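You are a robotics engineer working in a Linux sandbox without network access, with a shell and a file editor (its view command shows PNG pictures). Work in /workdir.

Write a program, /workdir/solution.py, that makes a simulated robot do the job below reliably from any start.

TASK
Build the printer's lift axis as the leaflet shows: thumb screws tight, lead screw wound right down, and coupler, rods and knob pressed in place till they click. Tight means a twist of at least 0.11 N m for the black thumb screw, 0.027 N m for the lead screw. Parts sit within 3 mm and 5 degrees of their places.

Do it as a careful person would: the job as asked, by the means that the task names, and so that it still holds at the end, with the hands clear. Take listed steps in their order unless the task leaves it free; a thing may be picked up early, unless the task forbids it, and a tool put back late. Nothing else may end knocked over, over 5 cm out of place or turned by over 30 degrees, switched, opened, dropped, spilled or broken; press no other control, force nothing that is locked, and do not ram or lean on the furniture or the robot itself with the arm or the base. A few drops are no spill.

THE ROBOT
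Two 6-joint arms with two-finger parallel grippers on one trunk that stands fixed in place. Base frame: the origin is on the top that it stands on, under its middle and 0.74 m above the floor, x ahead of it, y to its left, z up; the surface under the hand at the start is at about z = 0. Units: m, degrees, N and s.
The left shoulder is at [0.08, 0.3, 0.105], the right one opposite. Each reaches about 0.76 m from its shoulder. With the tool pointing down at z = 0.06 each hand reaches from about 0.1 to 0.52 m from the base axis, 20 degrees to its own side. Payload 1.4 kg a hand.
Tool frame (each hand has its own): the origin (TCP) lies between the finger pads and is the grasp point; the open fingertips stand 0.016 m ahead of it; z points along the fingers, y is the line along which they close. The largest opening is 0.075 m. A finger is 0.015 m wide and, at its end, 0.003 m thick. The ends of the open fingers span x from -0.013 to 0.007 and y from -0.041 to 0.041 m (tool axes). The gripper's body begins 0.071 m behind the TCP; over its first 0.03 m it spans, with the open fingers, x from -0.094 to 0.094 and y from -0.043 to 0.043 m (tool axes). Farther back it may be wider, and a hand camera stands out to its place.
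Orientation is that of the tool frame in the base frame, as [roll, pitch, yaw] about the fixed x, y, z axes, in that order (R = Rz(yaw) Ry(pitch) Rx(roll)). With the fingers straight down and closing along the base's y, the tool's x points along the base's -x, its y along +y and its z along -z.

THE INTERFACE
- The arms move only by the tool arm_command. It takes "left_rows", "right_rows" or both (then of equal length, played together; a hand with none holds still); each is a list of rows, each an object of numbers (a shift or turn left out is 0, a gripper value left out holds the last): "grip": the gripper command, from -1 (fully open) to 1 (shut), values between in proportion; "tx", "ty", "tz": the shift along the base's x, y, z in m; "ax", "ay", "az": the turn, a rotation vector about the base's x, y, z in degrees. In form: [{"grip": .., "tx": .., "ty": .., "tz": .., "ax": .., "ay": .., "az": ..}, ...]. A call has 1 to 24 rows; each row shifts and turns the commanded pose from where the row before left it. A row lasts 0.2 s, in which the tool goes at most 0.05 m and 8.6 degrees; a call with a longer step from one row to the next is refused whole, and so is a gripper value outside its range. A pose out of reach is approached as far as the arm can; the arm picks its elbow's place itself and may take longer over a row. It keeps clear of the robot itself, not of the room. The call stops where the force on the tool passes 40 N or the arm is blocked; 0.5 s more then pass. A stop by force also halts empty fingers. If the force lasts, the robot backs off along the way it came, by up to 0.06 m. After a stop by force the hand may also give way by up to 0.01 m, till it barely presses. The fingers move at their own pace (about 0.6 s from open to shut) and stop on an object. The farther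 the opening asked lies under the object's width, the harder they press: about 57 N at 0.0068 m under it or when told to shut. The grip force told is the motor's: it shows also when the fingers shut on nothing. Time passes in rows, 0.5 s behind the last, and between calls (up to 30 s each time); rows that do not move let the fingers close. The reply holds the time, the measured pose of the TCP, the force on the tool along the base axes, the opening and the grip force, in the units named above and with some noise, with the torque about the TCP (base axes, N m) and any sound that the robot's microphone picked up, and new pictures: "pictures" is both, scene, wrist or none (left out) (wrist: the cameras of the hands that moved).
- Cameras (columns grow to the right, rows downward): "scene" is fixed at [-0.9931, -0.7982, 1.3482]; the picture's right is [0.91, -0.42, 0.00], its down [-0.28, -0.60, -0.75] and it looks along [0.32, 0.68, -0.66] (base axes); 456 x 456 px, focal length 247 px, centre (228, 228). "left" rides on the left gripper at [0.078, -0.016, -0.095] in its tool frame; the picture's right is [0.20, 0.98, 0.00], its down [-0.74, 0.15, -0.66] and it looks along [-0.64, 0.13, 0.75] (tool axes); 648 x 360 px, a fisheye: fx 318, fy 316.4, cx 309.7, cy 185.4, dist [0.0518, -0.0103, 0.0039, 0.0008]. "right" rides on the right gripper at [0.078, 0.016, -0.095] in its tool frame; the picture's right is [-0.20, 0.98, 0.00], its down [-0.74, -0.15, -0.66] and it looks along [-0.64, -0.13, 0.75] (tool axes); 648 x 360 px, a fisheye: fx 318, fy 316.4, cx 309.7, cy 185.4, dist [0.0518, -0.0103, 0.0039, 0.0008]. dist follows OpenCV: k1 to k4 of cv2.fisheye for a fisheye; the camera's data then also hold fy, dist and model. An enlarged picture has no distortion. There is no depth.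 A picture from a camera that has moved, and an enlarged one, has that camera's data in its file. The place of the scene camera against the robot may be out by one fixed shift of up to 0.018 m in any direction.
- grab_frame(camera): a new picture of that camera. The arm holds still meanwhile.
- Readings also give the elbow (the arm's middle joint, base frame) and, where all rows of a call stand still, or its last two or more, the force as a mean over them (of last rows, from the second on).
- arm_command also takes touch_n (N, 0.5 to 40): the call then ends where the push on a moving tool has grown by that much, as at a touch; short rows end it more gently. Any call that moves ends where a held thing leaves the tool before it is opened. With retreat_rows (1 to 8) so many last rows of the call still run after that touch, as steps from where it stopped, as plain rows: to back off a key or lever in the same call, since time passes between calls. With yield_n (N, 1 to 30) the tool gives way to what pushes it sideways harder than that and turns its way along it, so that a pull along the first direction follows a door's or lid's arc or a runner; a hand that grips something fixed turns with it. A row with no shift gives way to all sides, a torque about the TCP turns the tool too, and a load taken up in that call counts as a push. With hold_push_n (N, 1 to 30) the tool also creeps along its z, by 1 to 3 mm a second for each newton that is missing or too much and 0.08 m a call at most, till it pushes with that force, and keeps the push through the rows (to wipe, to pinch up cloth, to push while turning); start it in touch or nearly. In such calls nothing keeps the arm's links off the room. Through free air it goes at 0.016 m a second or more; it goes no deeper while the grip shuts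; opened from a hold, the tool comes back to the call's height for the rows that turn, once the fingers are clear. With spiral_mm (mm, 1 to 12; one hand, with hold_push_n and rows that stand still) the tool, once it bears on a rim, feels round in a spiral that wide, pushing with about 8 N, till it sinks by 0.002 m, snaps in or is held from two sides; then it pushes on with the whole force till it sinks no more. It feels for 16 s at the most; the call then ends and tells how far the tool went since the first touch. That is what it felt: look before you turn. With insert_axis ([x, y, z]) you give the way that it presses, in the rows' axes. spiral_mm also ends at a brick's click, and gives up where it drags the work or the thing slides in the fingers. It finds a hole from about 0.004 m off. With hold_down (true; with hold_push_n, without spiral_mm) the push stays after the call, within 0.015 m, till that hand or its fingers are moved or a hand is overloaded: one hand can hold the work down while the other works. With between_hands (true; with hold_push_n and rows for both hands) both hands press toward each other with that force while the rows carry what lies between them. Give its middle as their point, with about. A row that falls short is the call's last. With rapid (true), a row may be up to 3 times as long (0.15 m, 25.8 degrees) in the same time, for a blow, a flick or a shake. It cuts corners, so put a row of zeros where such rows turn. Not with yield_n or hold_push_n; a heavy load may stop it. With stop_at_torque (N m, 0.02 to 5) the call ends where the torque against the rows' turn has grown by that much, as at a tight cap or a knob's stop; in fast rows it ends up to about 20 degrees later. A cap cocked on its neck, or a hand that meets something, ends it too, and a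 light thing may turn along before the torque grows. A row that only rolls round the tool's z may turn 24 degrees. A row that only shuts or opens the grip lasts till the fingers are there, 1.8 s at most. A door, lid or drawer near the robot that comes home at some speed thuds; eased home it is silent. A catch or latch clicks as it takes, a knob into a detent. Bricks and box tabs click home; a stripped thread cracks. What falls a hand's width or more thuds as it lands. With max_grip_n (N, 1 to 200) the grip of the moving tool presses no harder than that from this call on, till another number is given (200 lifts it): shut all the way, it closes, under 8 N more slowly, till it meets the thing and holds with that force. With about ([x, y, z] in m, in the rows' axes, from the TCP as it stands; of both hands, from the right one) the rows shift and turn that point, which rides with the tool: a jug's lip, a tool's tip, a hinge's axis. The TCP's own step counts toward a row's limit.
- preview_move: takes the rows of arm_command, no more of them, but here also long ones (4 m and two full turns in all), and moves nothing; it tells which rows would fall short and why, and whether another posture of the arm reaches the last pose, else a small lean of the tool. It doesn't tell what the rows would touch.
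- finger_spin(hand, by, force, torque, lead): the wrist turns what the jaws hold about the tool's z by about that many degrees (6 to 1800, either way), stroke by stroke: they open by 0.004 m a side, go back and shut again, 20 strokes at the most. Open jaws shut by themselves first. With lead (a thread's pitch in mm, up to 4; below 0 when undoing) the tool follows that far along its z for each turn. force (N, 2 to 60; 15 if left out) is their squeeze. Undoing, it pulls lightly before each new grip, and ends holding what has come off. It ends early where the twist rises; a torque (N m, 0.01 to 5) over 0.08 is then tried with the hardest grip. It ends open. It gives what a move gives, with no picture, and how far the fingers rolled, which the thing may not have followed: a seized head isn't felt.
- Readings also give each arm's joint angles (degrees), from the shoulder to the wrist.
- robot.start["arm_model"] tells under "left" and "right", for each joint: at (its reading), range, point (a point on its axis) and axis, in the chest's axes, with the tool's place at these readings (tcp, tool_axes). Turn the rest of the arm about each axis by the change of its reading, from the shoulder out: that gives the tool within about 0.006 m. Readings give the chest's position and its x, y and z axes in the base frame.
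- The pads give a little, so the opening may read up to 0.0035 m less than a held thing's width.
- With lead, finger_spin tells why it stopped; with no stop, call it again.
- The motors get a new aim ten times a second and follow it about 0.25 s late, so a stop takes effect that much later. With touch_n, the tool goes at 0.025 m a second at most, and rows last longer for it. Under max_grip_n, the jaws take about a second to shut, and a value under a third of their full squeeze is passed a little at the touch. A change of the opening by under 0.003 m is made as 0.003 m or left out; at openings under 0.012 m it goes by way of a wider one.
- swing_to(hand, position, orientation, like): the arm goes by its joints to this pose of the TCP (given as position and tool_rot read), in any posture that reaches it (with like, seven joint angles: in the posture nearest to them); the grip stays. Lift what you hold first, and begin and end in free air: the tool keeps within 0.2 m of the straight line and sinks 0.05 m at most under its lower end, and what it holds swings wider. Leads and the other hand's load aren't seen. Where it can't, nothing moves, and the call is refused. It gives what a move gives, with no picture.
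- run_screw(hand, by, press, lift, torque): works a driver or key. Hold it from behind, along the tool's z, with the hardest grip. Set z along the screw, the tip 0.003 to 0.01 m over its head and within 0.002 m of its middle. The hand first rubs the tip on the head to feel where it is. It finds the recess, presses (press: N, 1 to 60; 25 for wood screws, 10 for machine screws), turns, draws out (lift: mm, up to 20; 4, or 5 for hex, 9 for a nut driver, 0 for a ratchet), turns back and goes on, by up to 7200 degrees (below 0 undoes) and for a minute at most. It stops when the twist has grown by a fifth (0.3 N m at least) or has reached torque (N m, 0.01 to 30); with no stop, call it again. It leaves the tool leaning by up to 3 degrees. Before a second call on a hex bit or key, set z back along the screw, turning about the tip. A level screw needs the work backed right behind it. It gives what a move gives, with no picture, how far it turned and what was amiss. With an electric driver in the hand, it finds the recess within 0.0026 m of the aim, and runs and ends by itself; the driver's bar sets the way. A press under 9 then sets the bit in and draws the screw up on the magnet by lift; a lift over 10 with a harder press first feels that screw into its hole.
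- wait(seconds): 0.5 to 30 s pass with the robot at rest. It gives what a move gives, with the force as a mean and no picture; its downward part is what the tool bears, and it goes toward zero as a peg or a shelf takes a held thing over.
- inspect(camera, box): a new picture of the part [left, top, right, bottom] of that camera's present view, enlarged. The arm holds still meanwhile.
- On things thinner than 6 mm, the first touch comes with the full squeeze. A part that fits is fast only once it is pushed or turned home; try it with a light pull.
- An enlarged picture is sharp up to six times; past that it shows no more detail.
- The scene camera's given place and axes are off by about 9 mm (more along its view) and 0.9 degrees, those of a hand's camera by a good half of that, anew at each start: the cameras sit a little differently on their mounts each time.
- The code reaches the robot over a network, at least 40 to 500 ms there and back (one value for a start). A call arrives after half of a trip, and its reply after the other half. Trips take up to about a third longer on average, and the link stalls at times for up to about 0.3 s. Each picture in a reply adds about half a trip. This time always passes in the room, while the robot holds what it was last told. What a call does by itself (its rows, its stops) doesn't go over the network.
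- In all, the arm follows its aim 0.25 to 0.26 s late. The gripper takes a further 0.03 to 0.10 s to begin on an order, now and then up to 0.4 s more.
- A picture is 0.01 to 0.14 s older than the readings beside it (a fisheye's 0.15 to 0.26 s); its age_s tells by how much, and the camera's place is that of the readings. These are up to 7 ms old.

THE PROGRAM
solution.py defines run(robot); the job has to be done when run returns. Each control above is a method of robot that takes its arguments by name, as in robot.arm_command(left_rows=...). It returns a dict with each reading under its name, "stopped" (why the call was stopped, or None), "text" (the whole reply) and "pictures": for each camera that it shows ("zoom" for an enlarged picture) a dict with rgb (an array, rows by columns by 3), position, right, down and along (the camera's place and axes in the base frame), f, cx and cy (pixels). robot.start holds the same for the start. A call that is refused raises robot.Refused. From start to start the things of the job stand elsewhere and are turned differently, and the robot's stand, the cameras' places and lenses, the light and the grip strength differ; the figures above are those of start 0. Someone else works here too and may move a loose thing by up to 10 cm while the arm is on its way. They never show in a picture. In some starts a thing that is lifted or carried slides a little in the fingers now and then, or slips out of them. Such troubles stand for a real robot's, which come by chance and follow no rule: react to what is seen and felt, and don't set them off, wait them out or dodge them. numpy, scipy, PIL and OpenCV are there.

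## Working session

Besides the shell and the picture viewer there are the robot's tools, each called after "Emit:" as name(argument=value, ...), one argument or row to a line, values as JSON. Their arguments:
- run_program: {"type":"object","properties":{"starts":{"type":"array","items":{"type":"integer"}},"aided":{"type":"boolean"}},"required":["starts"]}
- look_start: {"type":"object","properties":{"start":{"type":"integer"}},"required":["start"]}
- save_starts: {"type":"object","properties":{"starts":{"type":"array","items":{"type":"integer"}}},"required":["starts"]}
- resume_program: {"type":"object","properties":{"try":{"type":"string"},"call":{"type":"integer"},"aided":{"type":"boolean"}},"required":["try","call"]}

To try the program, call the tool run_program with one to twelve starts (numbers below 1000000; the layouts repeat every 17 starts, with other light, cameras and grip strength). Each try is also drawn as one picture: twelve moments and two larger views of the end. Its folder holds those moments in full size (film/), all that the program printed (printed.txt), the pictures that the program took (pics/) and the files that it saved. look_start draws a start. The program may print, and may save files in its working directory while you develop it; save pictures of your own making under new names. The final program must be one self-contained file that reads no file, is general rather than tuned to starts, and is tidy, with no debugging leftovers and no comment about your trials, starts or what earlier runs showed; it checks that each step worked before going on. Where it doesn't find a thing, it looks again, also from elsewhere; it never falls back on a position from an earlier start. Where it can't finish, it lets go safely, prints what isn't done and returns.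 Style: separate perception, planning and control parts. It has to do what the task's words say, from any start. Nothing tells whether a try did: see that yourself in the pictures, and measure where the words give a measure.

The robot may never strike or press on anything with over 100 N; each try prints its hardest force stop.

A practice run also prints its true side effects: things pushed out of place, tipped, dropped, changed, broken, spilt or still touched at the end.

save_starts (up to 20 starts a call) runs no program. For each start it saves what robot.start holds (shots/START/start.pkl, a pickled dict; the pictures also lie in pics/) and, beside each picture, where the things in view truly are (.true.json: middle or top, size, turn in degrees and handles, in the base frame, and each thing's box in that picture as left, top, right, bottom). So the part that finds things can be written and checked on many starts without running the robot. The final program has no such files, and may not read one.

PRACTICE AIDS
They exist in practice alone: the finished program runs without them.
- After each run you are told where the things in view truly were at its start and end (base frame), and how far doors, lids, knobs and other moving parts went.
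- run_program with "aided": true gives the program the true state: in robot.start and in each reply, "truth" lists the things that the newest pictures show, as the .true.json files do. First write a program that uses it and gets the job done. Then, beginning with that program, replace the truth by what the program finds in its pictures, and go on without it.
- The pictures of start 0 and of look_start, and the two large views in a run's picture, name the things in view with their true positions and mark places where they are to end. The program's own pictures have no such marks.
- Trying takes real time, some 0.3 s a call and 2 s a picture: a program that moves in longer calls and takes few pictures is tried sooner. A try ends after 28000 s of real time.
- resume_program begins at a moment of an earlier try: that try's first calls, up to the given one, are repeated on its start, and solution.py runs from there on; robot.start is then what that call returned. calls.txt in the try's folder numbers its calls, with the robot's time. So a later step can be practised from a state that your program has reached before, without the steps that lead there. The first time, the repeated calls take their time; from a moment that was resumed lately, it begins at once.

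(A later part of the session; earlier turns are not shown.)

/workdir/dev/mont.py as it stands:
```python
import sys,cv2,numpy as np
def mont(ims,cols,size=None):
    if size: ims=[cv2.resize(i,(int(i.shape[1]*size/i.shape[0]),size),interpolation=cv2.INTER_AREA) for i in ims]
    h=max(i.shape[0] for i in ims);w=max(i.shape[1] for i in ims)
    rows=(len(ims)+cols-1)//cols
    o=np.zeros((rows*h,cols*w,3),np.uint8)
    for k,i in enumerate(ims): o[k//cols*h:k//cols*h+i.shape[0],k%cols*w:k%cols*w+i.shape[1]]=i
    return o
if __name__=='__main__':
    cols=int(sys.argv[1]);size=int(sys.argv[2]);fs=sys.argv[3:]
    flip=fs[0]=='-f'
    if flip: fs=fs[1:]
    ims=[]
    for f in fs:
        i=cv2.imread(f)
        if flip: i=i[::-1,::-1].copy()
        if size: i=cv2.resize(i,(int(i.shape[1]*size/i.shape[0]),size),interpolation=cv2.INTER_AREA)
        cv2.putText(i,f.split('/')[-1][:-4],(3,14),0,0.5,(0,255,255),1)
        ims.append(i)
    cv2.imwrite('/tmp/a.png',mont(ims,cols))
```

```bash
cd /workdir/dev; awk -F'[][ ]' '$2>=118 && $2<270' ../runs/085_start189/log.txt | cut -c1-220 | grep -v "^$" | grep -v "fit#" | head -50; grep -i -A25 "truly\|true" ../runs/085_start189/printed.txt | head -5
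```

```text
[118 201] identify name=carriage merits=[(0.85, 0, 0), (0.84, 0, 0), (0.84, 0, -180), (0.11, 0, 145)]
[118 201] roll name=carriage way=None took=[]
[122 208] identify name=top block merits=[(0.5, 0, -4), (0.49, 0, 176), (0.49, 0, -4), (0.19, 0, 122)]
[126 214] identify name=top block merits=[(0.87, 0, -4), (0.86, 0, -4), (0.84, 0, 176), (0.2, 0, 115)]
[126 214] roll name=top block way=None took=[]
[126 214] STEP catch what rolls cpu 38 rss 505 foot [0.227, -0.158] -140 | 
[126 214] COMPARE foot [3, 2, 1] 0/0 | carriage [2, 1, 0] 0/0 | strap [1, 1, 0] 0/0 | motor [6, 0, 0] 0/0 | knob [2, -1, -1] 0/0 | coupler [0, 0, 0] 89/90 | bushing 1 [4, 2, 0] 0/0 | bushing 2 [2, 0, 0] 0/0 | sleeve 1 [5
[126 214] STEP turn the foot into reach cpu 38 rss 505 foot [0.227, -0.158] -140 | 
[129 222] site site=False move=False
[129 222] STEP fit the motor cpu 39 rss 505 foot [0.227, -0.158] -140 | 
[129 222] move name=motor hand=right cost=0.6123 tilt=0.0 pinch=[0.   0.   0.03] relay=False
[137 231] gripped name=motor w=0.0418 miss=[-0.5  0.1  1.2]
[141 239]   reply arm_command {} stopped in row 16 (right hand): the held thing left the tool; the commanded pose is now the measured one ['heard: thud']
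[141 242] MISHAP Setback the right arm stopped: stopped in row 16 (right hand): the held thing left the tool; the commanded pose is now the measured one ['fit', 'put', 'arrive', 'approach', 'bad', 'travel', 'follow']
[156 268] identify name=motor merits=[(0.08, 90, -91), (0.05, 90, -5), (0.05, 90, -87), (0.05, 90, -163)]
[160 274] identify name=motor merits=[(0.06, 90, 180), (0.06, 90, 177), (0.04, 90, -79), (0.03, 90, 99)]
[164 283] identify name=motor merits=[(0.02, 90, 159), (0.01, 90, 173), (0.0, 90, 119), (0.0, 90, 89)]
[168 289] identify name=motor merits=[(0.09, 90, -1), (0.08, 90, -180), (0.04, 90, 154), (0.04, 90, 114)]
[172 295] identify name=motor merits=[(0.18, 90, 97), (0.15, 90, 52), (0.15, 90, -88), (0.14, 90, 43)]
[174 295] identify name=motor merits=[(0.2, 90, 109), (0.18, 90, 85), (0.16, 0, 5), (0.15, 90, 65)]
[177 304] identify name=motor merits=[(0.11, 90, -134), (0.09, 90, -103), (0.08, 90, -5), (0.08, 90, -66)]
[179 304] identify name=motor merits=[(0.19, 90, -25), (0.18, 90, 13), (0.16, 90, 156), (0.16, 90, 33)]
[180 304] identify name=motor merits=[(0.3, 90, -3), (0.23, 90, 174), (0.19, 90, 172), (0.17, 90, -9)]
[194 341] identify name=motor merits=[(0.02, 90, 114), (0.02, 90, -34), (0.01, 90, 99), (0.01, 0, 60)]
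[196 341] identify name=motor merits=[(0.24, 90, 130), (0.2, 90, -50), (0.13, 90, 40), (0.11, 90, -26)]
[197 341] identify name=motor merits=[(0.09, 90, 119), (0.09, 90, -113), (0.08, 0, 59), (0.07, 90, 66)]
[199 349] identify name=motor merits=[(0.09, 90, 163), (0.09, 90, 76), (0.07, 90, 75), (0.06, 90, -104)]
[204 360] identify name=motor merits=[(0.8, 90, 33), (0.8, 90, 33), (0.8, 90, 33), (0.63, 90, -148)]
[204 360] roll name=motor way=None took=[]
[220 388] MISHAP Missing the motor is not where it was ['fit', 'fetch']
[240 422] MISHAP Missing the motor is not where it was ['fit', 'fetch']
[261 457] MISHAP Missing the motor is not where it was ['fit', 'fetch']
```

View /workdir/runs/085_start189/film.png

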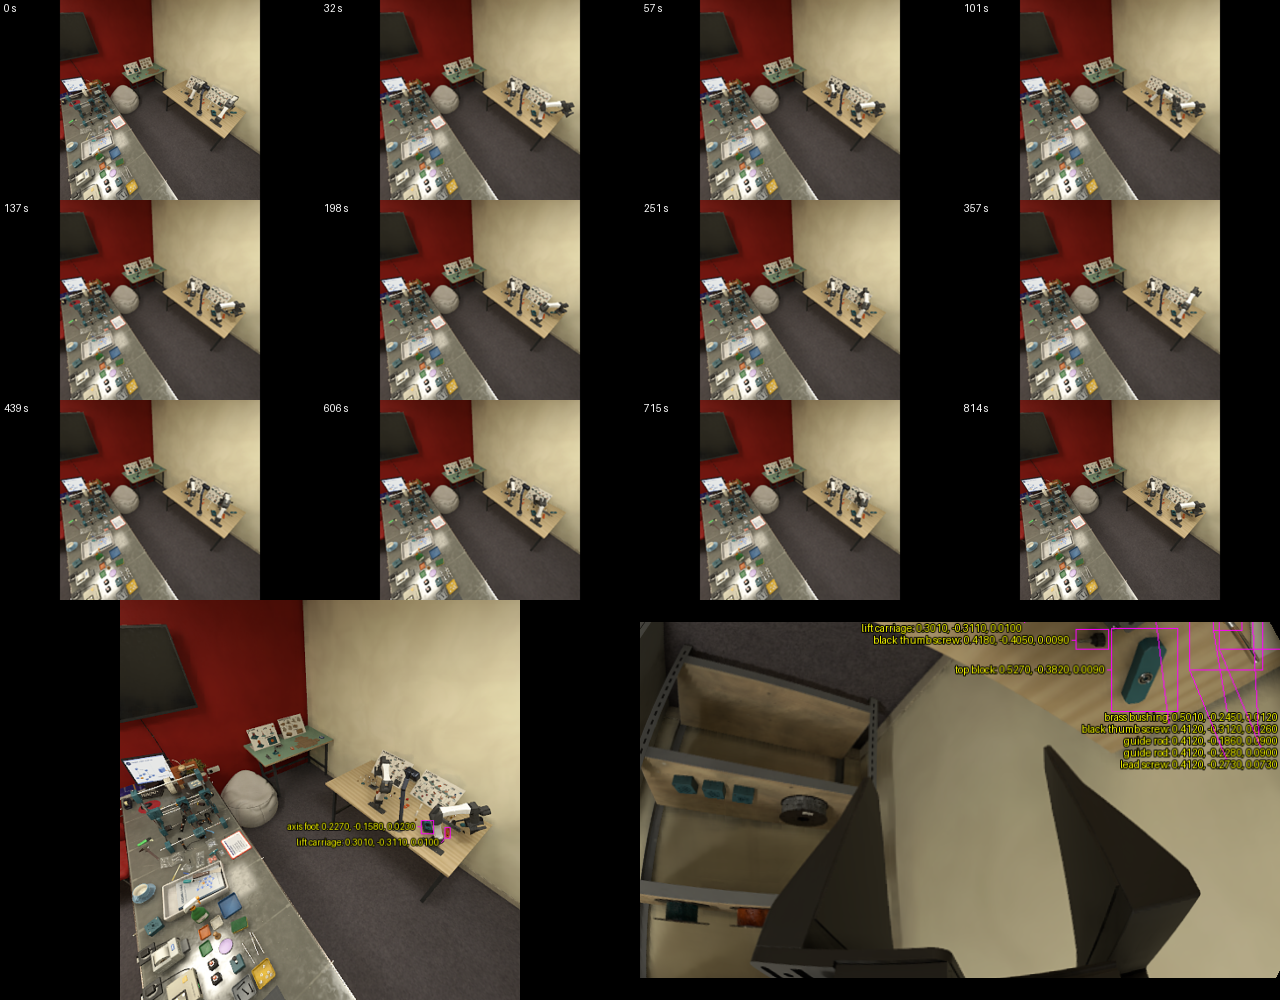

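```bash
cd /workdir/dev; cat lib.py | head -80; cat why.py | head -50; cat rs.sh
```

```text
import glob as _g, os as _o, pickle, time, json, sys, resource, traceback
for _f in sorted(_g.glob('/workdir/dev/src/*.py')):
    exec(compile(open(_f).read(), _f, 'exec'))
np.set_printoptions(precision=4, suppress=True, linewidth=200)
from mont import mont
def load(n): return pickle.load(open(_g.glob('/workdir/runs/%s*/log.pkl'%n)[0],'rb'))
def cam_pose(p): return frame(Rotation.from_matrix(np.array([p['right'],p['down'],p['along']]).T).as_matrix(),p['position'])
def tool_pose(s,h): return frame(Rotation.from_euler('xyz',s[h+'_tool_rot'],degrees=True).as_matrix(),s[h+'_position'])
def tint0(rgb):
    t=tones_of(cv2.blur(rgb,(5,5)))[::4,::4].reshape(-1,3)
    m=(t[:,0]>0.05)&(t[:,0]<0.45)&(t[:,1]<-0.25)&(t[:,1]>-0.8)&(t[:,2]>3.8)
    return np.median(t[m,:2],0) if m.sum()>50 else np.array([0.22,-0.45])
def draw(img,view,outline,T,col=(0,255,0),k=1):
    for p in view.project(apply(T,outline.points)):
        if np.abs(p).max()<5000: cv2.circle(img,(int(round(((p[0]+.5)*k-.5)*8)),int(round(((p[1]+.5)*k-.5)*8))),8,col,-1,cv2.LINE_AA,3)
    return img
def show(ims,cols,size=None,flip=True,name='/tmp/a.png'):
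    cv2.imwrite(name,mont([np.ascontiguousarray(i[::-1,::-1,::-1] if flip else i[...,::-1]) for i in ims],cols,size))
class Tracer:
    """dev only: text log + pickled fits"""
    def __init__(s): s.f=None; s.n=0; s.link=None; s.calls=0; s.keep=True; s.quiet=(); s.seen=[]; s.note=lambda j:''
    def open(s): s.f=open('log.txt','w'); _o.makedirs('fits',exist_ok=True)
    def say(s,*a):
        if s.f: print('[%d %.0f]'%(s.calls,s.link.clock() if s.link else 0),*a,file=s.f,flush=True)
    def __call__(s,what,**k):
        if not s.f or what in s.quiet: return
        if what=='call':
            s.calls+=1;r=k['reply']
            s.last=r
            if 'truth' in r:
                s.truth=r['truth']
                if s.truth: s.seen.append(s.truth)
            extra=[l for l in r.get('text','').splitlines() if not l.startswith(('clock','left_','right_','chest','left joints','right joints','stops so far','stopped in')) and k['control'] not in('inspect','grab_frame')]
            if extra or r.get('stopped'): s.say('  reply',k['control'],{a:b for a,b in k['arguments'].items() if 'rows' not in a},r.get('stopped'),extra)
        elif what=='settle':
            s.settles=getattr(s,'settles',[])+[k]
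        elif what=='settled':
            if len(s.settles)>=5 and norm(s.settles[-1]['miss'])>1.0: s.say('SETTLE',[u['miss'].tolist() for u in s.settles],'dq',s.settles[-1]['dq'],'q',k['q'].round(),'F',k['F'])
            s.settles=[]
        elif what=='step':
            j=k['job'];s.link=j.link;s.say('STEP',k['title'],'cpu %.0f rss %d'%(time.process_time(),resource.getrusage(0).ru_maxrss/1e3),s.note(j))
            r=j.link.robot;j.link.robot=None;pickle.dump((j,s.calls),open('%04d.ck'%s.calls,'wb'));j.link.robot=r
        elif what=='mishap':
            e=k['error'];s.say('MISHAP',type(e).__name__,e,[f.name for f in traceback.extract_tb(e.__traceback__)][1:] if isinstance(e,Setback) else traceback.format_exc())
        elif what=='survey': pickle.dump(dict(shots=k['shots'],b=s.link.belief.__dict__,truth=s.seen),open('log.pkl','wb'))
        elif what=='fit':
            f=k['fit'];d=to_twist(inverse(k['guess'])@f.pose)*[1e3,1e3,1e3,57.3,57.3,57.3]
            s.say('fit#%d'%s.n,k['hand'],k['name'],'sup %.2f n %d surprise %.1f'%(f.support,f.samples,k['surprise']),'' if k['good'] else 'BAD',d.round(1))
            if s.keep:
                v=k['view'];px=lambda T:v.project(apply(T,k['outline_at'](T).points))
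                cv2.imwrite('fits/%d.jpg'%s.n,v.rgb[...,::-1],[cv2.IMWRITE_JPEG_QUALITY,97])
                pickle.dump(dict(name=k['name'],hand=k['hand'],guess=k['guess'],prior=k['prior'],pose=f.pose,info=f.information,sup=f.support,px=px(f.pose),px0=px(k['guess']),lens=(v.focal,v.centre,v.dist,v.table_tint),
                    around=[(n,inverse(s.link.belief.pose(camera_of(k['hand'])))@s.link.belief.pose(n)) for n in list(s.link.belief.local)+list(HANDS)],open={h:s.link.opening(h) for h in HANDS},cam=s.link.belief.pose(camera_of(k['hand'])),q=s.link.belief.reading[k['hand']],play=s.link.belief.play[k['hand']]),open('fits/%d.pkl'%s.n,'wb'))
            s.n+=1
        else: s.say(what,*['%s=%s'%(a,np.round(b,4) if isinstance(b,(np.ndarray,float)) else b) for a,b in k.items()])
TRACE=Tracer()
def rundir(n): return sorted(_g.glob('/workdir/runs/%s*'%n))[0]
def getfit(run,i):
    d=rundir(run);f=pickle.load(open(f'{d}/fits/{i}.pkl','rb'));rgb=cv2.imread(f'{d}/fits/{i}.jpg')[...,::-1];fo,c,dist,tint=f['lens']
    f['view']=View(dict(rgb=rgb,f=fo[0],fy=fo[1],cx=c[0]+.5,cy=c[1]+.5,dist=dist,model='fisheye' if dist is not None else ''),tint);return f
def fit_around(f):
    others=[(shape_of(n),T) for n,T in f['around'] if n!=f['name'] and kind_of(n) in SHAPES and norm(T[:3,3]-f['pose'][:3,3])<0.2]
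    return others,[(finger_bodies(f['open'][n]),T) for n,T in f['around'] if n in HANDS]
TRUE={'axis foot':'foot','lift motor':'motor','motor strap':'strap','black thumb screw':'screw','shaft coupler':'coupler','guide rod':'rod','stop sleeve':'sleeve','lift carriage':'carriage','brass bushing':'bushing','lead screw':'lead screw','top block':'top block','jog knob':'knob'}
from exp import *
def why(sp,q):
    """the limiting term of Space.clearance for one posture"""
    centres,radii=arm_balls(sp.belief.links(sp.hand,q[None]),sp.on_tool);c=centres[0];count=len(sp.on_tool);nf=len(sp.fingers)
    nm=lambda i:'finger%d'%i if i<nf else 'hand%d'%(i-nf) if i<count else 'arm%d'%(i-count)
    moving=np.r_[:count,count+BELOW_ELBOW:len(radii)];o=[((c[moving,2]-radii[moving]).min(),'table')]
    for k,B in enumerate(sp.blocks):
        d=B.distance(c[moving])-radii[moving];o.append((d.min(),'%s-%s'%(nm(moving[d.argmin()]),'clutter' if isinstance(B,Clutter) else 'trunk%d'%TRUNK.index(B) if B in TRUNK else 'B%s'%(B.pose[:3,3]*1e3).round().astype(int).tolist())))
    o.append((wrist_reach(q)-0.055,'wrist'));co=np.r_[:nf:5,nf:count];own=count+np.arange(BELOW_ELBOW)
    a=cdist(c[co],c[own])-radii[co,None]-radii[own];i,j=np.unravel_index(a.argmin(),a.shape);o.append((a.min(),'self %s-%s'%(nm(co[i]),nm(own[j]))))
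    return [(round(g*1e3,1),n) for g,n in sorted(o)[:2]]
#!/bin/bash
# rs.sh RUN CK [hook code] : writes a resume script
cat > /workdir/solution.py <<EOF
import sys; sys.path.insert(0,'/workdir/dev')
from exp import *
import lib
@guarded
def run(robot):
    x=restore(robot,'$1','$2');${3:-pass}
    x.run();TRACE.say('END',note(x))
EOF
```

```bash
cd /workdir/dev; cat src/g_plan.py; cat src/h_control.py
```

```text
# ======================================================================================
# Planning
# ======================================================================================

class Clutter:
    """All that stands on the table beside the known parts, from its height on each cell of a map."""

    def __init__(self, table):
        self.cell, self.ground = 2 * table.CELL, table.grid[1::2, 1::2] - table.CELL / 2
        self.heights, self.hollows = (cv2.dilate(layer, np.ones((2, 2)))[1::2, 1::2] for layer in table.heights())
        self.low, self.levels = np.r_[self.ground[0, 0], 0.0], np.arange(0, 0.33, self.cell)
        self.extent = (np.r_[self.heights.shape, len(self.levels)] - 1) * self.cell / 2
        self.pose = shift(*self.low + self.extent)
        self.erase(TRUNK, 0.03)

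    def erase(self, blocks, margin):
        """Takes the cells under and round known things out of the clutter."""
        ground = np.c_[self.ground.reshape(-1, 2), np.zeros(self.heights.size)]
        self.clear(np.min([block.distance(ground) for block in blocks], 0).reshape(self.heights.shape) < margin)

    def thin(self, table):
        """Takes the cells out of the clutter that a newer map shows bare, and the slivers left beside them."""
        seen, votes = table.level(0.004)
        bare = ((seen > 0.7) & (votes['wood'] > 0.5 * seen))[1::2, 1::2]
        broad = cv2.morphologyEx(((self.heights > 0) & ~bare).astype(np.uint8), cv2.MORPH_OPEN, np.ones((3, 3)))
        self.clear((broad == 0) & (cv2.dilate((bare & (self.heights > 0)).astype(np.uint8), np.ones((5, 5))) > 0))

    def clear(self, cells):
        self.heights[cells] = 0
        free = (self.heights[..., None] <= self.levels) | (self.levels > 0) & (self.levels < self.hollows[..., None])
        self.field = distance_transform_edt(free) * self.cell - self.cell / 2

    def carve(self, point, radius):
        """Takes a ball out of the clutter."""
        cells = np.moveaxis(np.indices(self.field.shape), 0, -1) * self.cell + self.low
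        self.field = np.maximum(self.field, radius - np.linalg.norm(cells - point, axis=-1))

    def distance(self, points):
        return map_coordinates(self.field, ((points - self.low) / self.cell).T, order=1, mode='nearest')


TRUNK = [Block(shift(0, 0, 0.25), (0.042, 0.042, 0.25), True),
         Block(np.eye(4), (0.062, 0.062, 0.015), True),
         *(Block(shift(*shoulder(hand)), (0.044, 0.044, 0.064), True) for hand in HANDS),
         *(Block(shift(*shoulder(hand)), (0.038, 0.102, 0.012)) for hand in HANDS)]
WIDE_BERTH = 0.03
FOOTING = Block(np.eye(4), (0.040, 0.113, 0.081))
BRACKET = Block(shift(0.0134, 0, 0.0326), (0.0284, 0.014, 0.0185))


def guard_gap(hand, q, balls):
    """How far balls on the tool stay outside the room that the robot's own guard keeps free, at these readings."""
    frames = chain(hand, q)
    centres = arm_balls(frames, balls)[0][:, :len(balls)]
    at_shoulder = (centres - shoulder(hand)).reshape(-1, 3)
    slope = np.abs(at_shoulder) @ [0, 0.539, 0.842] - 0.101
    on_bracket = ((centres - frames[:, 0, None, :3, 3]) @ frames[:, 0, :3, :3]).reshape(-1, 3)
    gap = np.min([np.maximum(FOOTING.distance(at_shoulder), slope), BRACKET.distance(on_bracket) - 0.026,
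                  np.linalg.norm(centres[..., :2], axis=-1).ravel() - 0.05], 0)
    return (gap.reshape(len(q), -1) - balls[:, 3]).min(1)


def gaps(centres, radii, blocks):
    """How far each ball is from the table and the blocks, up to a wide berth."""
    points, radius = centres.reshape(-1, 3), np.broadcast_to(radii, centres.shape[:-1]).ravel()
    gap = np.minimum(points[:, 2] - radius, WIDE_BERTH)
    if len(points):
        reach = radius + WIDE_BERTH
        low, high = (points - reach[:, None]).T.copy(), (points + reach[:, None]).T.copy()
        least, most = low.min(1), high.max(1)
        for block in blocks:
            a, b = block.pose[:3, 3] - block.extent, block.pose[:3, 3] + block.extent
            if (b > least).all() and (a < most).all():
                near = np.flatnonzero((low[2] < b[2]) & (low[0] < b[0]) & (high[0] > a[0])
                                      & (low[1] < b[1]) & (high[1] > a[1]))
                gap[near] = np.minimum(gap[near], block.distance(points[near]) - radius[near])
    return gap.reshape(centres.shape[:-1])


def body_balls(belief, hand, q, opening):
    """Balls of an arm at one or more postures, as the other arm must avoid them."""
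    fingers = finger_balls(opening)
    centres, radii = arm_balls(belief.links(hand, q), np.vstack([fingers[-26:], fingers[:20:3], hand_balls(hand)]))
    return centres.reshape(-1, 3), np.broadcast_to(radii, centres.shape[:-1]).ravel()


@functools.cache
def parked_shoulder(hand):
    """Balls of an arm that stay in the other's way also when it is parked."""
    centres, radii = arm_balls(chain(hand, mirrored(hand, PARKED)), np.zeros((0, 4)))
    return centres[:5], radii[:5] - 0.004


class Space:
    """The room as one arm meets it, with its fingers at some opening and perhaps a part in them."""

    def __init__(self, belief, hand, blocks, opening, cargo=None, other=None):
        self.belief, self.hand, self.blocks, self.other = belief, hand, blocks + TRUNK, other or parked_shoulder(OTHER[hand])
        self.fingers = finger_balls(opening)
        self.on_tool = np.vstack([self.fingers, hand_balls(hand)] + ([] if cargo is None else [cargo]))
        self.bare = len(self.fingers) + len(hand_balls(hand))

    def slack(self, q):
        return range_left(q - self.belief.errors[self.hand][0])

    def clearance(self, q):
        """The least gap between the arm and anything else, for each posture. The body needs more."""
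        q = np.atleast_2d(q)
        centres, radii = arm_balls(self.belief.links(self.hand, q), self.on_tool)
        count = len(self.on_tool)
        moving = np.r_[:count, count + BELOW_ELBOW:len(radii)]
        gap = gaps(centres[:, moving], radii[moving], self.blocks).min(1)
        gap = np.minimum(gap, wrist_reach(q) - 0.055)
        coarse = np.r_[:6, 8:len(self.fingers) - 4:3, len(self.fingers) - 4:count]
        own = count + np.arange(BELOW_ELBOW)
        apart = np.linalg.norm(centres[:, coarse, None] - centres[:, None, own], axis=-1)
        gap = np.minimum(gap, (apart - radii[coarse, None] - radii[own]).min((1, 2)) - 0.006)
        close = np.flatnonzero(cdist(centres[:, 0, :2], [(0, 0), shoulder(self.hand)[:2]]).min(1) < 0.26)
        if len(close):
            guarded = guard_gap(self.hand, q[close] - self.belief.errors[self.hand][0], self.on_tool[coarse[coarse < self.bare]])
            gap[close] = np.minimum(gap[close], guarded - self.belief.shyness["robot's body"])
        mine = np.r_[coarse, count + BELOW_ELBOW - 2:len(radii)]
        apart = cdist(centres[:, mine].reshape(-1, 3), self.other[0]) - self.other[1]
        apart = (apart.min(1).reshape(len(q), -1) - radii[mine]).min(1)
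        return np.minimum(gap, apart - 0.02 - self.belief.shyness['other arm'])

    def ill_luck(self, q):
        """A cost for postures like those at which something has just gone wrong."""
        away = np.linalg.norm((q[:, None] - np.reshape(self.belief.unlucky[self.hand], (-1, 6))) * JOINT_SWEEP, axis=-1)
        return 0.8 * np.exp(-(away / 0.07) ** 2).sum(1)

    def postures(self, poses, least_slack=2.0):
        """Joint angles and clearance for tool poses; the clearance is -1 where the motors or the links can't get there."""
        q = self.belief.solve(self.hand, poses)
        gap = np.full(q.shape[:-1], -1.0)
        reachable = np.minimum(self.slack(q), range_left(solve_joints(self.hand, poses)) + OVERTRAVEL) >= least_slack
        if reachable.any():
            chosen = q[reachable]
            gap[reachable] = np.concatenate([self.clearance(chosen[i:i + 120]) for i in range(0, len(chosen), 120)])
        return q, gap

    def route(self, start, goal, berth=0.018):
        """Postures that lead from start to goal in straight legs of the joints, or None.

        The way keeps a berth from all things, but near its ends only as much as these have. Where none
        is soon found, the legs that the arm has lately come by count as short."""
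        rng, nodes = np.random.default_rng(0), np.array([start, goal])
        at_ends, blocked, free, trodden = self.clearance(nodes) - 0.002, set(), set(), ()

        def clear(q):
            away = cdist(q * JOINT_SWEEP, np.array([start, goal]) * JOINT_SWEEP)
            needed = (at_ends + np.maximum(0, 0.2 * away - 0.008)).min(1)
            return self.clearance(q) >= np.minimum(berth, needed)

        for count in (0, 30, 90, 200):
            stones = self.stepping_stones(start, goal, count, rng)
            nodes = np.vstack([nodes, stones[clear(stones)]]) if len(stones) else nodes
            if count == 90:
                trodden = len(nodes) + np.arange(len(self.belief.trodden[self.hand]))
                nodes = np.vstack([nodes, *self.belief.trodden[self.hand]])
            apart = cdist(nodes * JOINT_SWEEP, nodes * JOINT_SWEEP) + 0.03
            lengths = apart.copy()
            for a, b in zip(trodden, trodden[1:]):
                lengths[a, b] = lengths[b, a] = 0.1 * apart[a, b]
            for a, b in blocked:
                lengths[a, b] = lengths[b, a] = 0
            for _ in range(200):
                before, way = dijkstra(lengths, indices=1, return_predecessors=True)[1], [0]
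                if before[0] < 0:
                    break
                while way[-1] != 1:
                    way.append(before[way[-1]])
                for a, b in zip(way, way[1:]):
                    if (a, b) not in free and not clear(np.linspace(nodes[a], nodes[b], int(apart[a, b] / 0.012))).all():
                        blocked.add((a, b))
                        lengths[a, b] = lengths[b, a] = 0
                        break
                    free.add((a, b))
                else:
                    return nodes[way[1:]]
        return None

    def stepping_stones(self, start, goal, count, rng):
        """Postures between two others and above them, some a little way from either, and some with the arm folded."""
        if not count:
            return np.zeros((0, 6))
        share = np.clip(rng.uniform(-0.4, 1.4, (count, 1)), 0, 1)
        lifted = rng.uniform([-25, -50, -40, -45, -20, -25], [25, 5, 25, 20, 20, 25], (count, 6))
        q = start + share * (goal - start) + lifted * rng.uniform(0.2, 1.2, (count, 1))
        swings = rng.uniform(min(start[0], goal[0]) - 30, max(start[0], goal[0]) + 30, count // 3)
        q[:len(swings), 0] = swings
        folded = [np.r_[a[0], b[1:]] for a in (start, goal) for b in (start, goal, PARKED, RAISED) if a is not b]
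        near = []
        for T in self.belief.frames(self.hand, np.array([start, goal]))[:, 6]:
            near += [moved(T, rise * Z) for rise in (0.03, 0.06, 0.1) if count < 50]
            for back, aside, tilt in rng.uniform([0, -0.08, -25], [0.08, 0.03, 25], (count // 6, 3)):
                near.append(T @ shift(aside, 0, -back) @ turn(Y, tilt))
        q = np.vstack([q, folded, self.belief.solve(self.hand, np.array(near))])
        return q[self.slack(q) > 2]


PARKED, RAISED = np.array([42.0, -26, 100, 78, 0, 0]), np.array([0.0, -20, 75, 60, 0, 0])
JOINT_SWEEP = np.radians([0.35, 0.4, 0.38, 0.27, 0.2, 0.14])


def viewing_poses(mount, target, distances, elevations, rolls, asides):
    """Tool poses whose camera sees the target from these places, past the fingertips and so many degrees aside."""
    grids = np.meshgrid(distances, elevations, np.arange(0, 360, 12), rolls, (8, 17), asides)
    d, elevation, azimuth, roll, past, aside = (grid.ravel() for grid in grids)
    sight = Rotation.from_euler('ZYX', np.c_[azimuth, elevation, roll], degrees=True)
    axis = sight * Rotation.from_euler('YZ', np.c_[-past, aside], degrees=True)
    camera = np.tile(np.eye(4), (len(d), 1, 1))
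    camera[:, :3, :3] = axis.as_matrix() @ np.c_[Y, Z, X]
    camera[:, :3, 3] = target - d[:, None] * sight.apply(X)
    return camera @ inverse(mount)


# ======================================================================================
# Control
# ======================================================================================

class Setback(Exception):
    """Something did not go as planned; the step may be tried again."""


class Link:
    """Talks to the robot and keeps its newest readings."""

    def __init__(self, robot, belief):
        self.robot, self.belief = robot, belief
        self.readings, self.clicks = {}, 0
        self.take(robot.start)

    def take(self, reply):
        self.readings.update(reply)
        sounds = [line for line in reply['text'].splitlines() if line.startswith('heard')]
        self.clicks += any('snap' in sound or 'click' in sound for sound in sounds)
        for hand in HANDS:
            if hand + '_position' in reply:
                q = solve_joints(hand, self.read_pose(hand))
                coarse = joints_of(hand, reply[hand + '_joint angles'])
                self.belief.note_joints(hand, q if np.abs(q - coarse).max() < 0.5 else coarse)
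        return reply

    def call(self, control, **arguments):
        try:
            reply = getattr(self.robot, control)(**arguments)
        except self.robot.Refused as refusal:
            self.heed(str(refusal))
            raise Setback(f'{control} was refused: {refusal}') from refusal
        self.heed(reply['text'])
        TRACE('call', control=control, arguments=arguments, reply=reply)
        return self.take(reply)

    def heed(self, text):
        """Keeps farther from the robot itself once its guard has stepped in."""
        for part, gap in self.belief.shyness.items():
            self.belief.shyness[part] = min(0.012, gap + 0.003 * (part in text))

    def picture(self, hand, box=None):
        if box is None:
            return self.call('grab_frame', camera=hand)['pictures'][hand]
        return self.call('inspect', camera=hand, box=box)['pictures']['zoom']

    def read_pose(self, hand):
        axes = Rotation.from_euler('xyz', self.readings[hand + '_tool_rot'], degrees=True).as_matrix()
        return frame(axes, self.readings[hand + '_position'])

    def opening(self, hand):
        return self.readings[hand + '_gripper_width']

    def force(self, hand):
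        return np.array(self.readings[hand + '_wrist_force'])

    def clock(self):
        return self.readings['clock']


def row_between(A, B):
    shift_, turn_ = B[:3, 3] - A[:3, 3], np.degrees(to_twist(frame(B[:3, :3] @ A[:3, :3].T))[3:])
    return dict(zip(('tx', 'ty', 'tz', 'ax', 'ay', 'az'), map(float, np.r_[shift_, turn_])))


def grip_for(opening):
    return float(np.clip(1 - opening / 0.0378, -1, 1)) if opening < FULL_OPENING - 0.001 else -1.0


class Arm:
    """Moves one hand to true poses.

    The joints are springs with friction, so each is aimed ahead by its slack and by what the load
    and the wanted push bend it."""

    USUAL_SLACK = np.array([0.2, 0.3, 0.45, 0.38, 0.36, 0.4])
    USUAL_TRAIL = np.array([0.0, 0.17, -0.3, 0.12, -0.1, 0.0])

    def __init__(self, link, belief, hand):
        self.link, self.belief, self.hand = link, belief, hand
        self.aim = belief.reading[hand].copy()
        self.trail, self.slack = self.USUAL_TRAIL.copy(), self.USUAL_SLACK.copy()
        self.weight, self.push, self.astray = 0.0, 0.0, False

    def joints(self):
        return self.belief.true_joints(self.hand)

    def pose(self):
        return self.belief.pose(self.hand)

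    def opening(self):
        return self.link.opening(self.hand)

    def carry(self, weight):
        self.weight = self.belief.load[self.hand] = weight

    def send(self, aims, grip=None, rest=0, **options):
        """Plays one row for each aim of the joints; gives the last reply."""
        poses = tool_at(self.hand, np.vstack([self.aim, aims]))
        rows = [row_between(A, B) for A, B in zip(poses, poses[1:])] + [{} for _ in range(rest)]
        if grip is not None:
            rows[0]['grip'] = grip
        for first in range(0, len(rows), 24):
            reply = self.link.call('arm_command', **{self.hand + '_rows': rows[first:first + 24]}, **options)
            if 'out of reach' in reply['text']:
                self.find_aim()
                return {**reply, 'stopped': 'a pose was out of reach'}
            if reply['stopped']:
                self.lose_aim()
                return reply
        self.aim = aims[-1].copy()
        return reply

    def lose_aim(self):
        self.aim, self.push = self.belief.reading[self.hand].copy(), 0.0
        self.belief.load[self.hand] = self.weight

    def find_aim(self):
        """Sets the motors' aim to where the arm stands; if the robot refuses that here, it is done after the next move."""
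        self.lose_aim()
        place, orientation, joints = (self.link.readings[self.hand + key] for key in ('_position', '_tool_rot', '_joint angles'))
        try:
            self.link.call('swing_to', hand=self.hand, position=place, orientation=orientation, like=joints)
            self.astray = False
        except Setback:
            self.astray = True

    def follow(self, path, pace=1.0, grip=None, rest=1, push=None, **options):
        """Goes through true postures from where the arm stands.

        A push (N, downward) is given where the hand touches something."""
        path = np.vstack([self.joints(), path])
        start = self.belief.reading[self.hand]
        fine = np.linspace(0, len(path) - 1, max(40, 4 * len(path)))
        path = np.c_[tuple(np.interp(fine, np.arange(len(path)), joint) for joint in path.T)]
        ahead = path[np.minimum(np.arange(len(path)) + 10, len(path) - 1)]
        behind = path[np.maximum(np.arange(len(path)) - (30 if len(fine) == 40 else 10), 0)]
        way = np.where(np.abs(ahead - behind) > 0.025, np.sign(ahead - behind), 0.0)
        pushes = np.interp(np.arange(len(path)), [0, 39], [self.push, push or 0.0])
        self.push = push or 0.0
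        self.belief.load[self.hand] = self.weight - self.push
        readings = self.belief.readings_for(self.hand, path, np.where(way == 0, self.belief.play[self.hand], way))
        bend = yielding(self.hand, path, self.weight - pushes)
        aims = np.clip(readings + self.trail + way * self.slack - bend, LOWEST - [0, 0, 20, 0, 0, 0], HIGHEST)
        reply = self.send(self.paced(aims, pace), grip, rest, **options)
        if push is None:
            if reply['stopped']:
                raise Setback(f'the {self.hand} arm stopped: {reply["stopped"]}')
            if self.astray:
                self.find_aim()
            else:
                self.learn_friction(way[-1], self.belief.reading[self.hand] - start, readings[-1] - start)
        return reply

    def paced(self, aims, pace):
        """Picks the aims that make rows of even length, with a gentle start and end."""
        aims = np.vstack([np.linspace(self.aim, aims[0], 12), aims[1:]])
        poses = tool_at(self.hand, aims)
        steps = np.linalg.norm(np.diff(poses[:, :3, 3], axis=0), axis=1) / 0.042
        turns = np.linalg.norm(np.diff(poses[:, :3, :3], axis=0), axis=(1, 2)) / np.sqrt(2) / np.radians(7.4)
        rows = np.r_[0, np.cumsum(np.maximum(steps, turns) / pace + 1e-9)]
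        count = int(np.ceil(rows[-1]))
        lengths = np.r_[0.6, np.ones(count - 1), 0.4] if rows[-1] > 0.6 else np.ones(1)
        marks = np.cumsum(lengths) / lengths.sum() * rows[-1]
        return np.c_[tuple(np.interp(marks, rows, joint) for joint in aims.T)]

    def learn_friction(self, way, went, asked):
        short = np.clip(asked - went, -0.7, 0.7)
        stuck = np.abs(went) < 0.05
        short = np.where(stuck, way * np.minimum(np.abs(asked), 0.15), short)
        self.trail = np.clip(self.trail + 0.3 * short, self.USUAL_TRAIL - 1.2, self.USUAL_TRAIL + 1.2)
        self.slack = np.clip(self.slack + 0.05 * way * short, 0.3 * self.USUAL_SLACK, 2 * self.USUAL_SLACK)

    def line(self, goal, point=(0, 0, 0)):
        """Postures that carry a point of the tool straight to where it lies at the goal pose."""
        at = shift(*point)
        A, B = self.pose() @ at, goal @ at
        twist = to_twist(inverse(A) @ B)
        count = 1 + int(max(norm(twist[:3]) / 0.006, np.degrees(norm(twist[3:])) / 3))
        return self.postures([between(A, B, share) @ inverse(at) for share in np.arange(1, count + 1) / count])

    def postures(self, poses):
        path = self.belief.solve(self.hand, np.array(poses))
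        beyond = np.maximum(LOWEST - path, path - HIGHEST) + self.belief.errors[self.hand][0] * np.sign(-path)
        if not (beyond < 3).all() or np.abs(np.diff(np.vstack([self.joints(), path]), axis=0)).max() > 40:
            raise Setback('a pose is out of reach')
        return path

    def glide(self, goal, point=(0, 0, 0), pace=0.5, **options):
        return self.follow(self.line(goal, point), pace, **options)

    def miss(self, goal, point):
        return apply(self.pose(), point) - apply(goal, point)

    def askew(self, goal):
        return np.degrees(norm(to_twist(inverse(goal) @ self.pose())[3:]))

    def settle(self, goal, point=(0, 0, 0), within=0.0005, tries=10):
        """Corrects the pose till a point of the tool is over its place; gives the sideways miss, inf if the tool is held back."""
        for attempt in range(tries):
            miss = self.miss(goal, point)
            TRACE('settle', miss=(miss * 1e3).round(1), dq=(self.joints() - self.belief.solve(self.hand, goal)).round(2))
            if attempt > 1 and miss[2] > 0.005:
                return np.inf
            if norm(miss * [1, 1, 0.4]) < within * (1 + 0.1 * attempt) and self.askew(goal) < 0.86:
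                break
            self.glide(goal, point, rest=0)
        TRACE('settled', q=self.belief.reading[self.hand], F=self.link.force(self.hand))
        return norm(self.miss(goal, point)[:2]) if self.askew(goal) < 2.9 else np.inf

    def grip(self, opening, force=None):
        limit = {} if force is None else {'max_grip_n': force}
        return self.link.call('arm_command', **{self.hand + '_rows': [{'grip': grip_for(opening)}]}, **limit)
```

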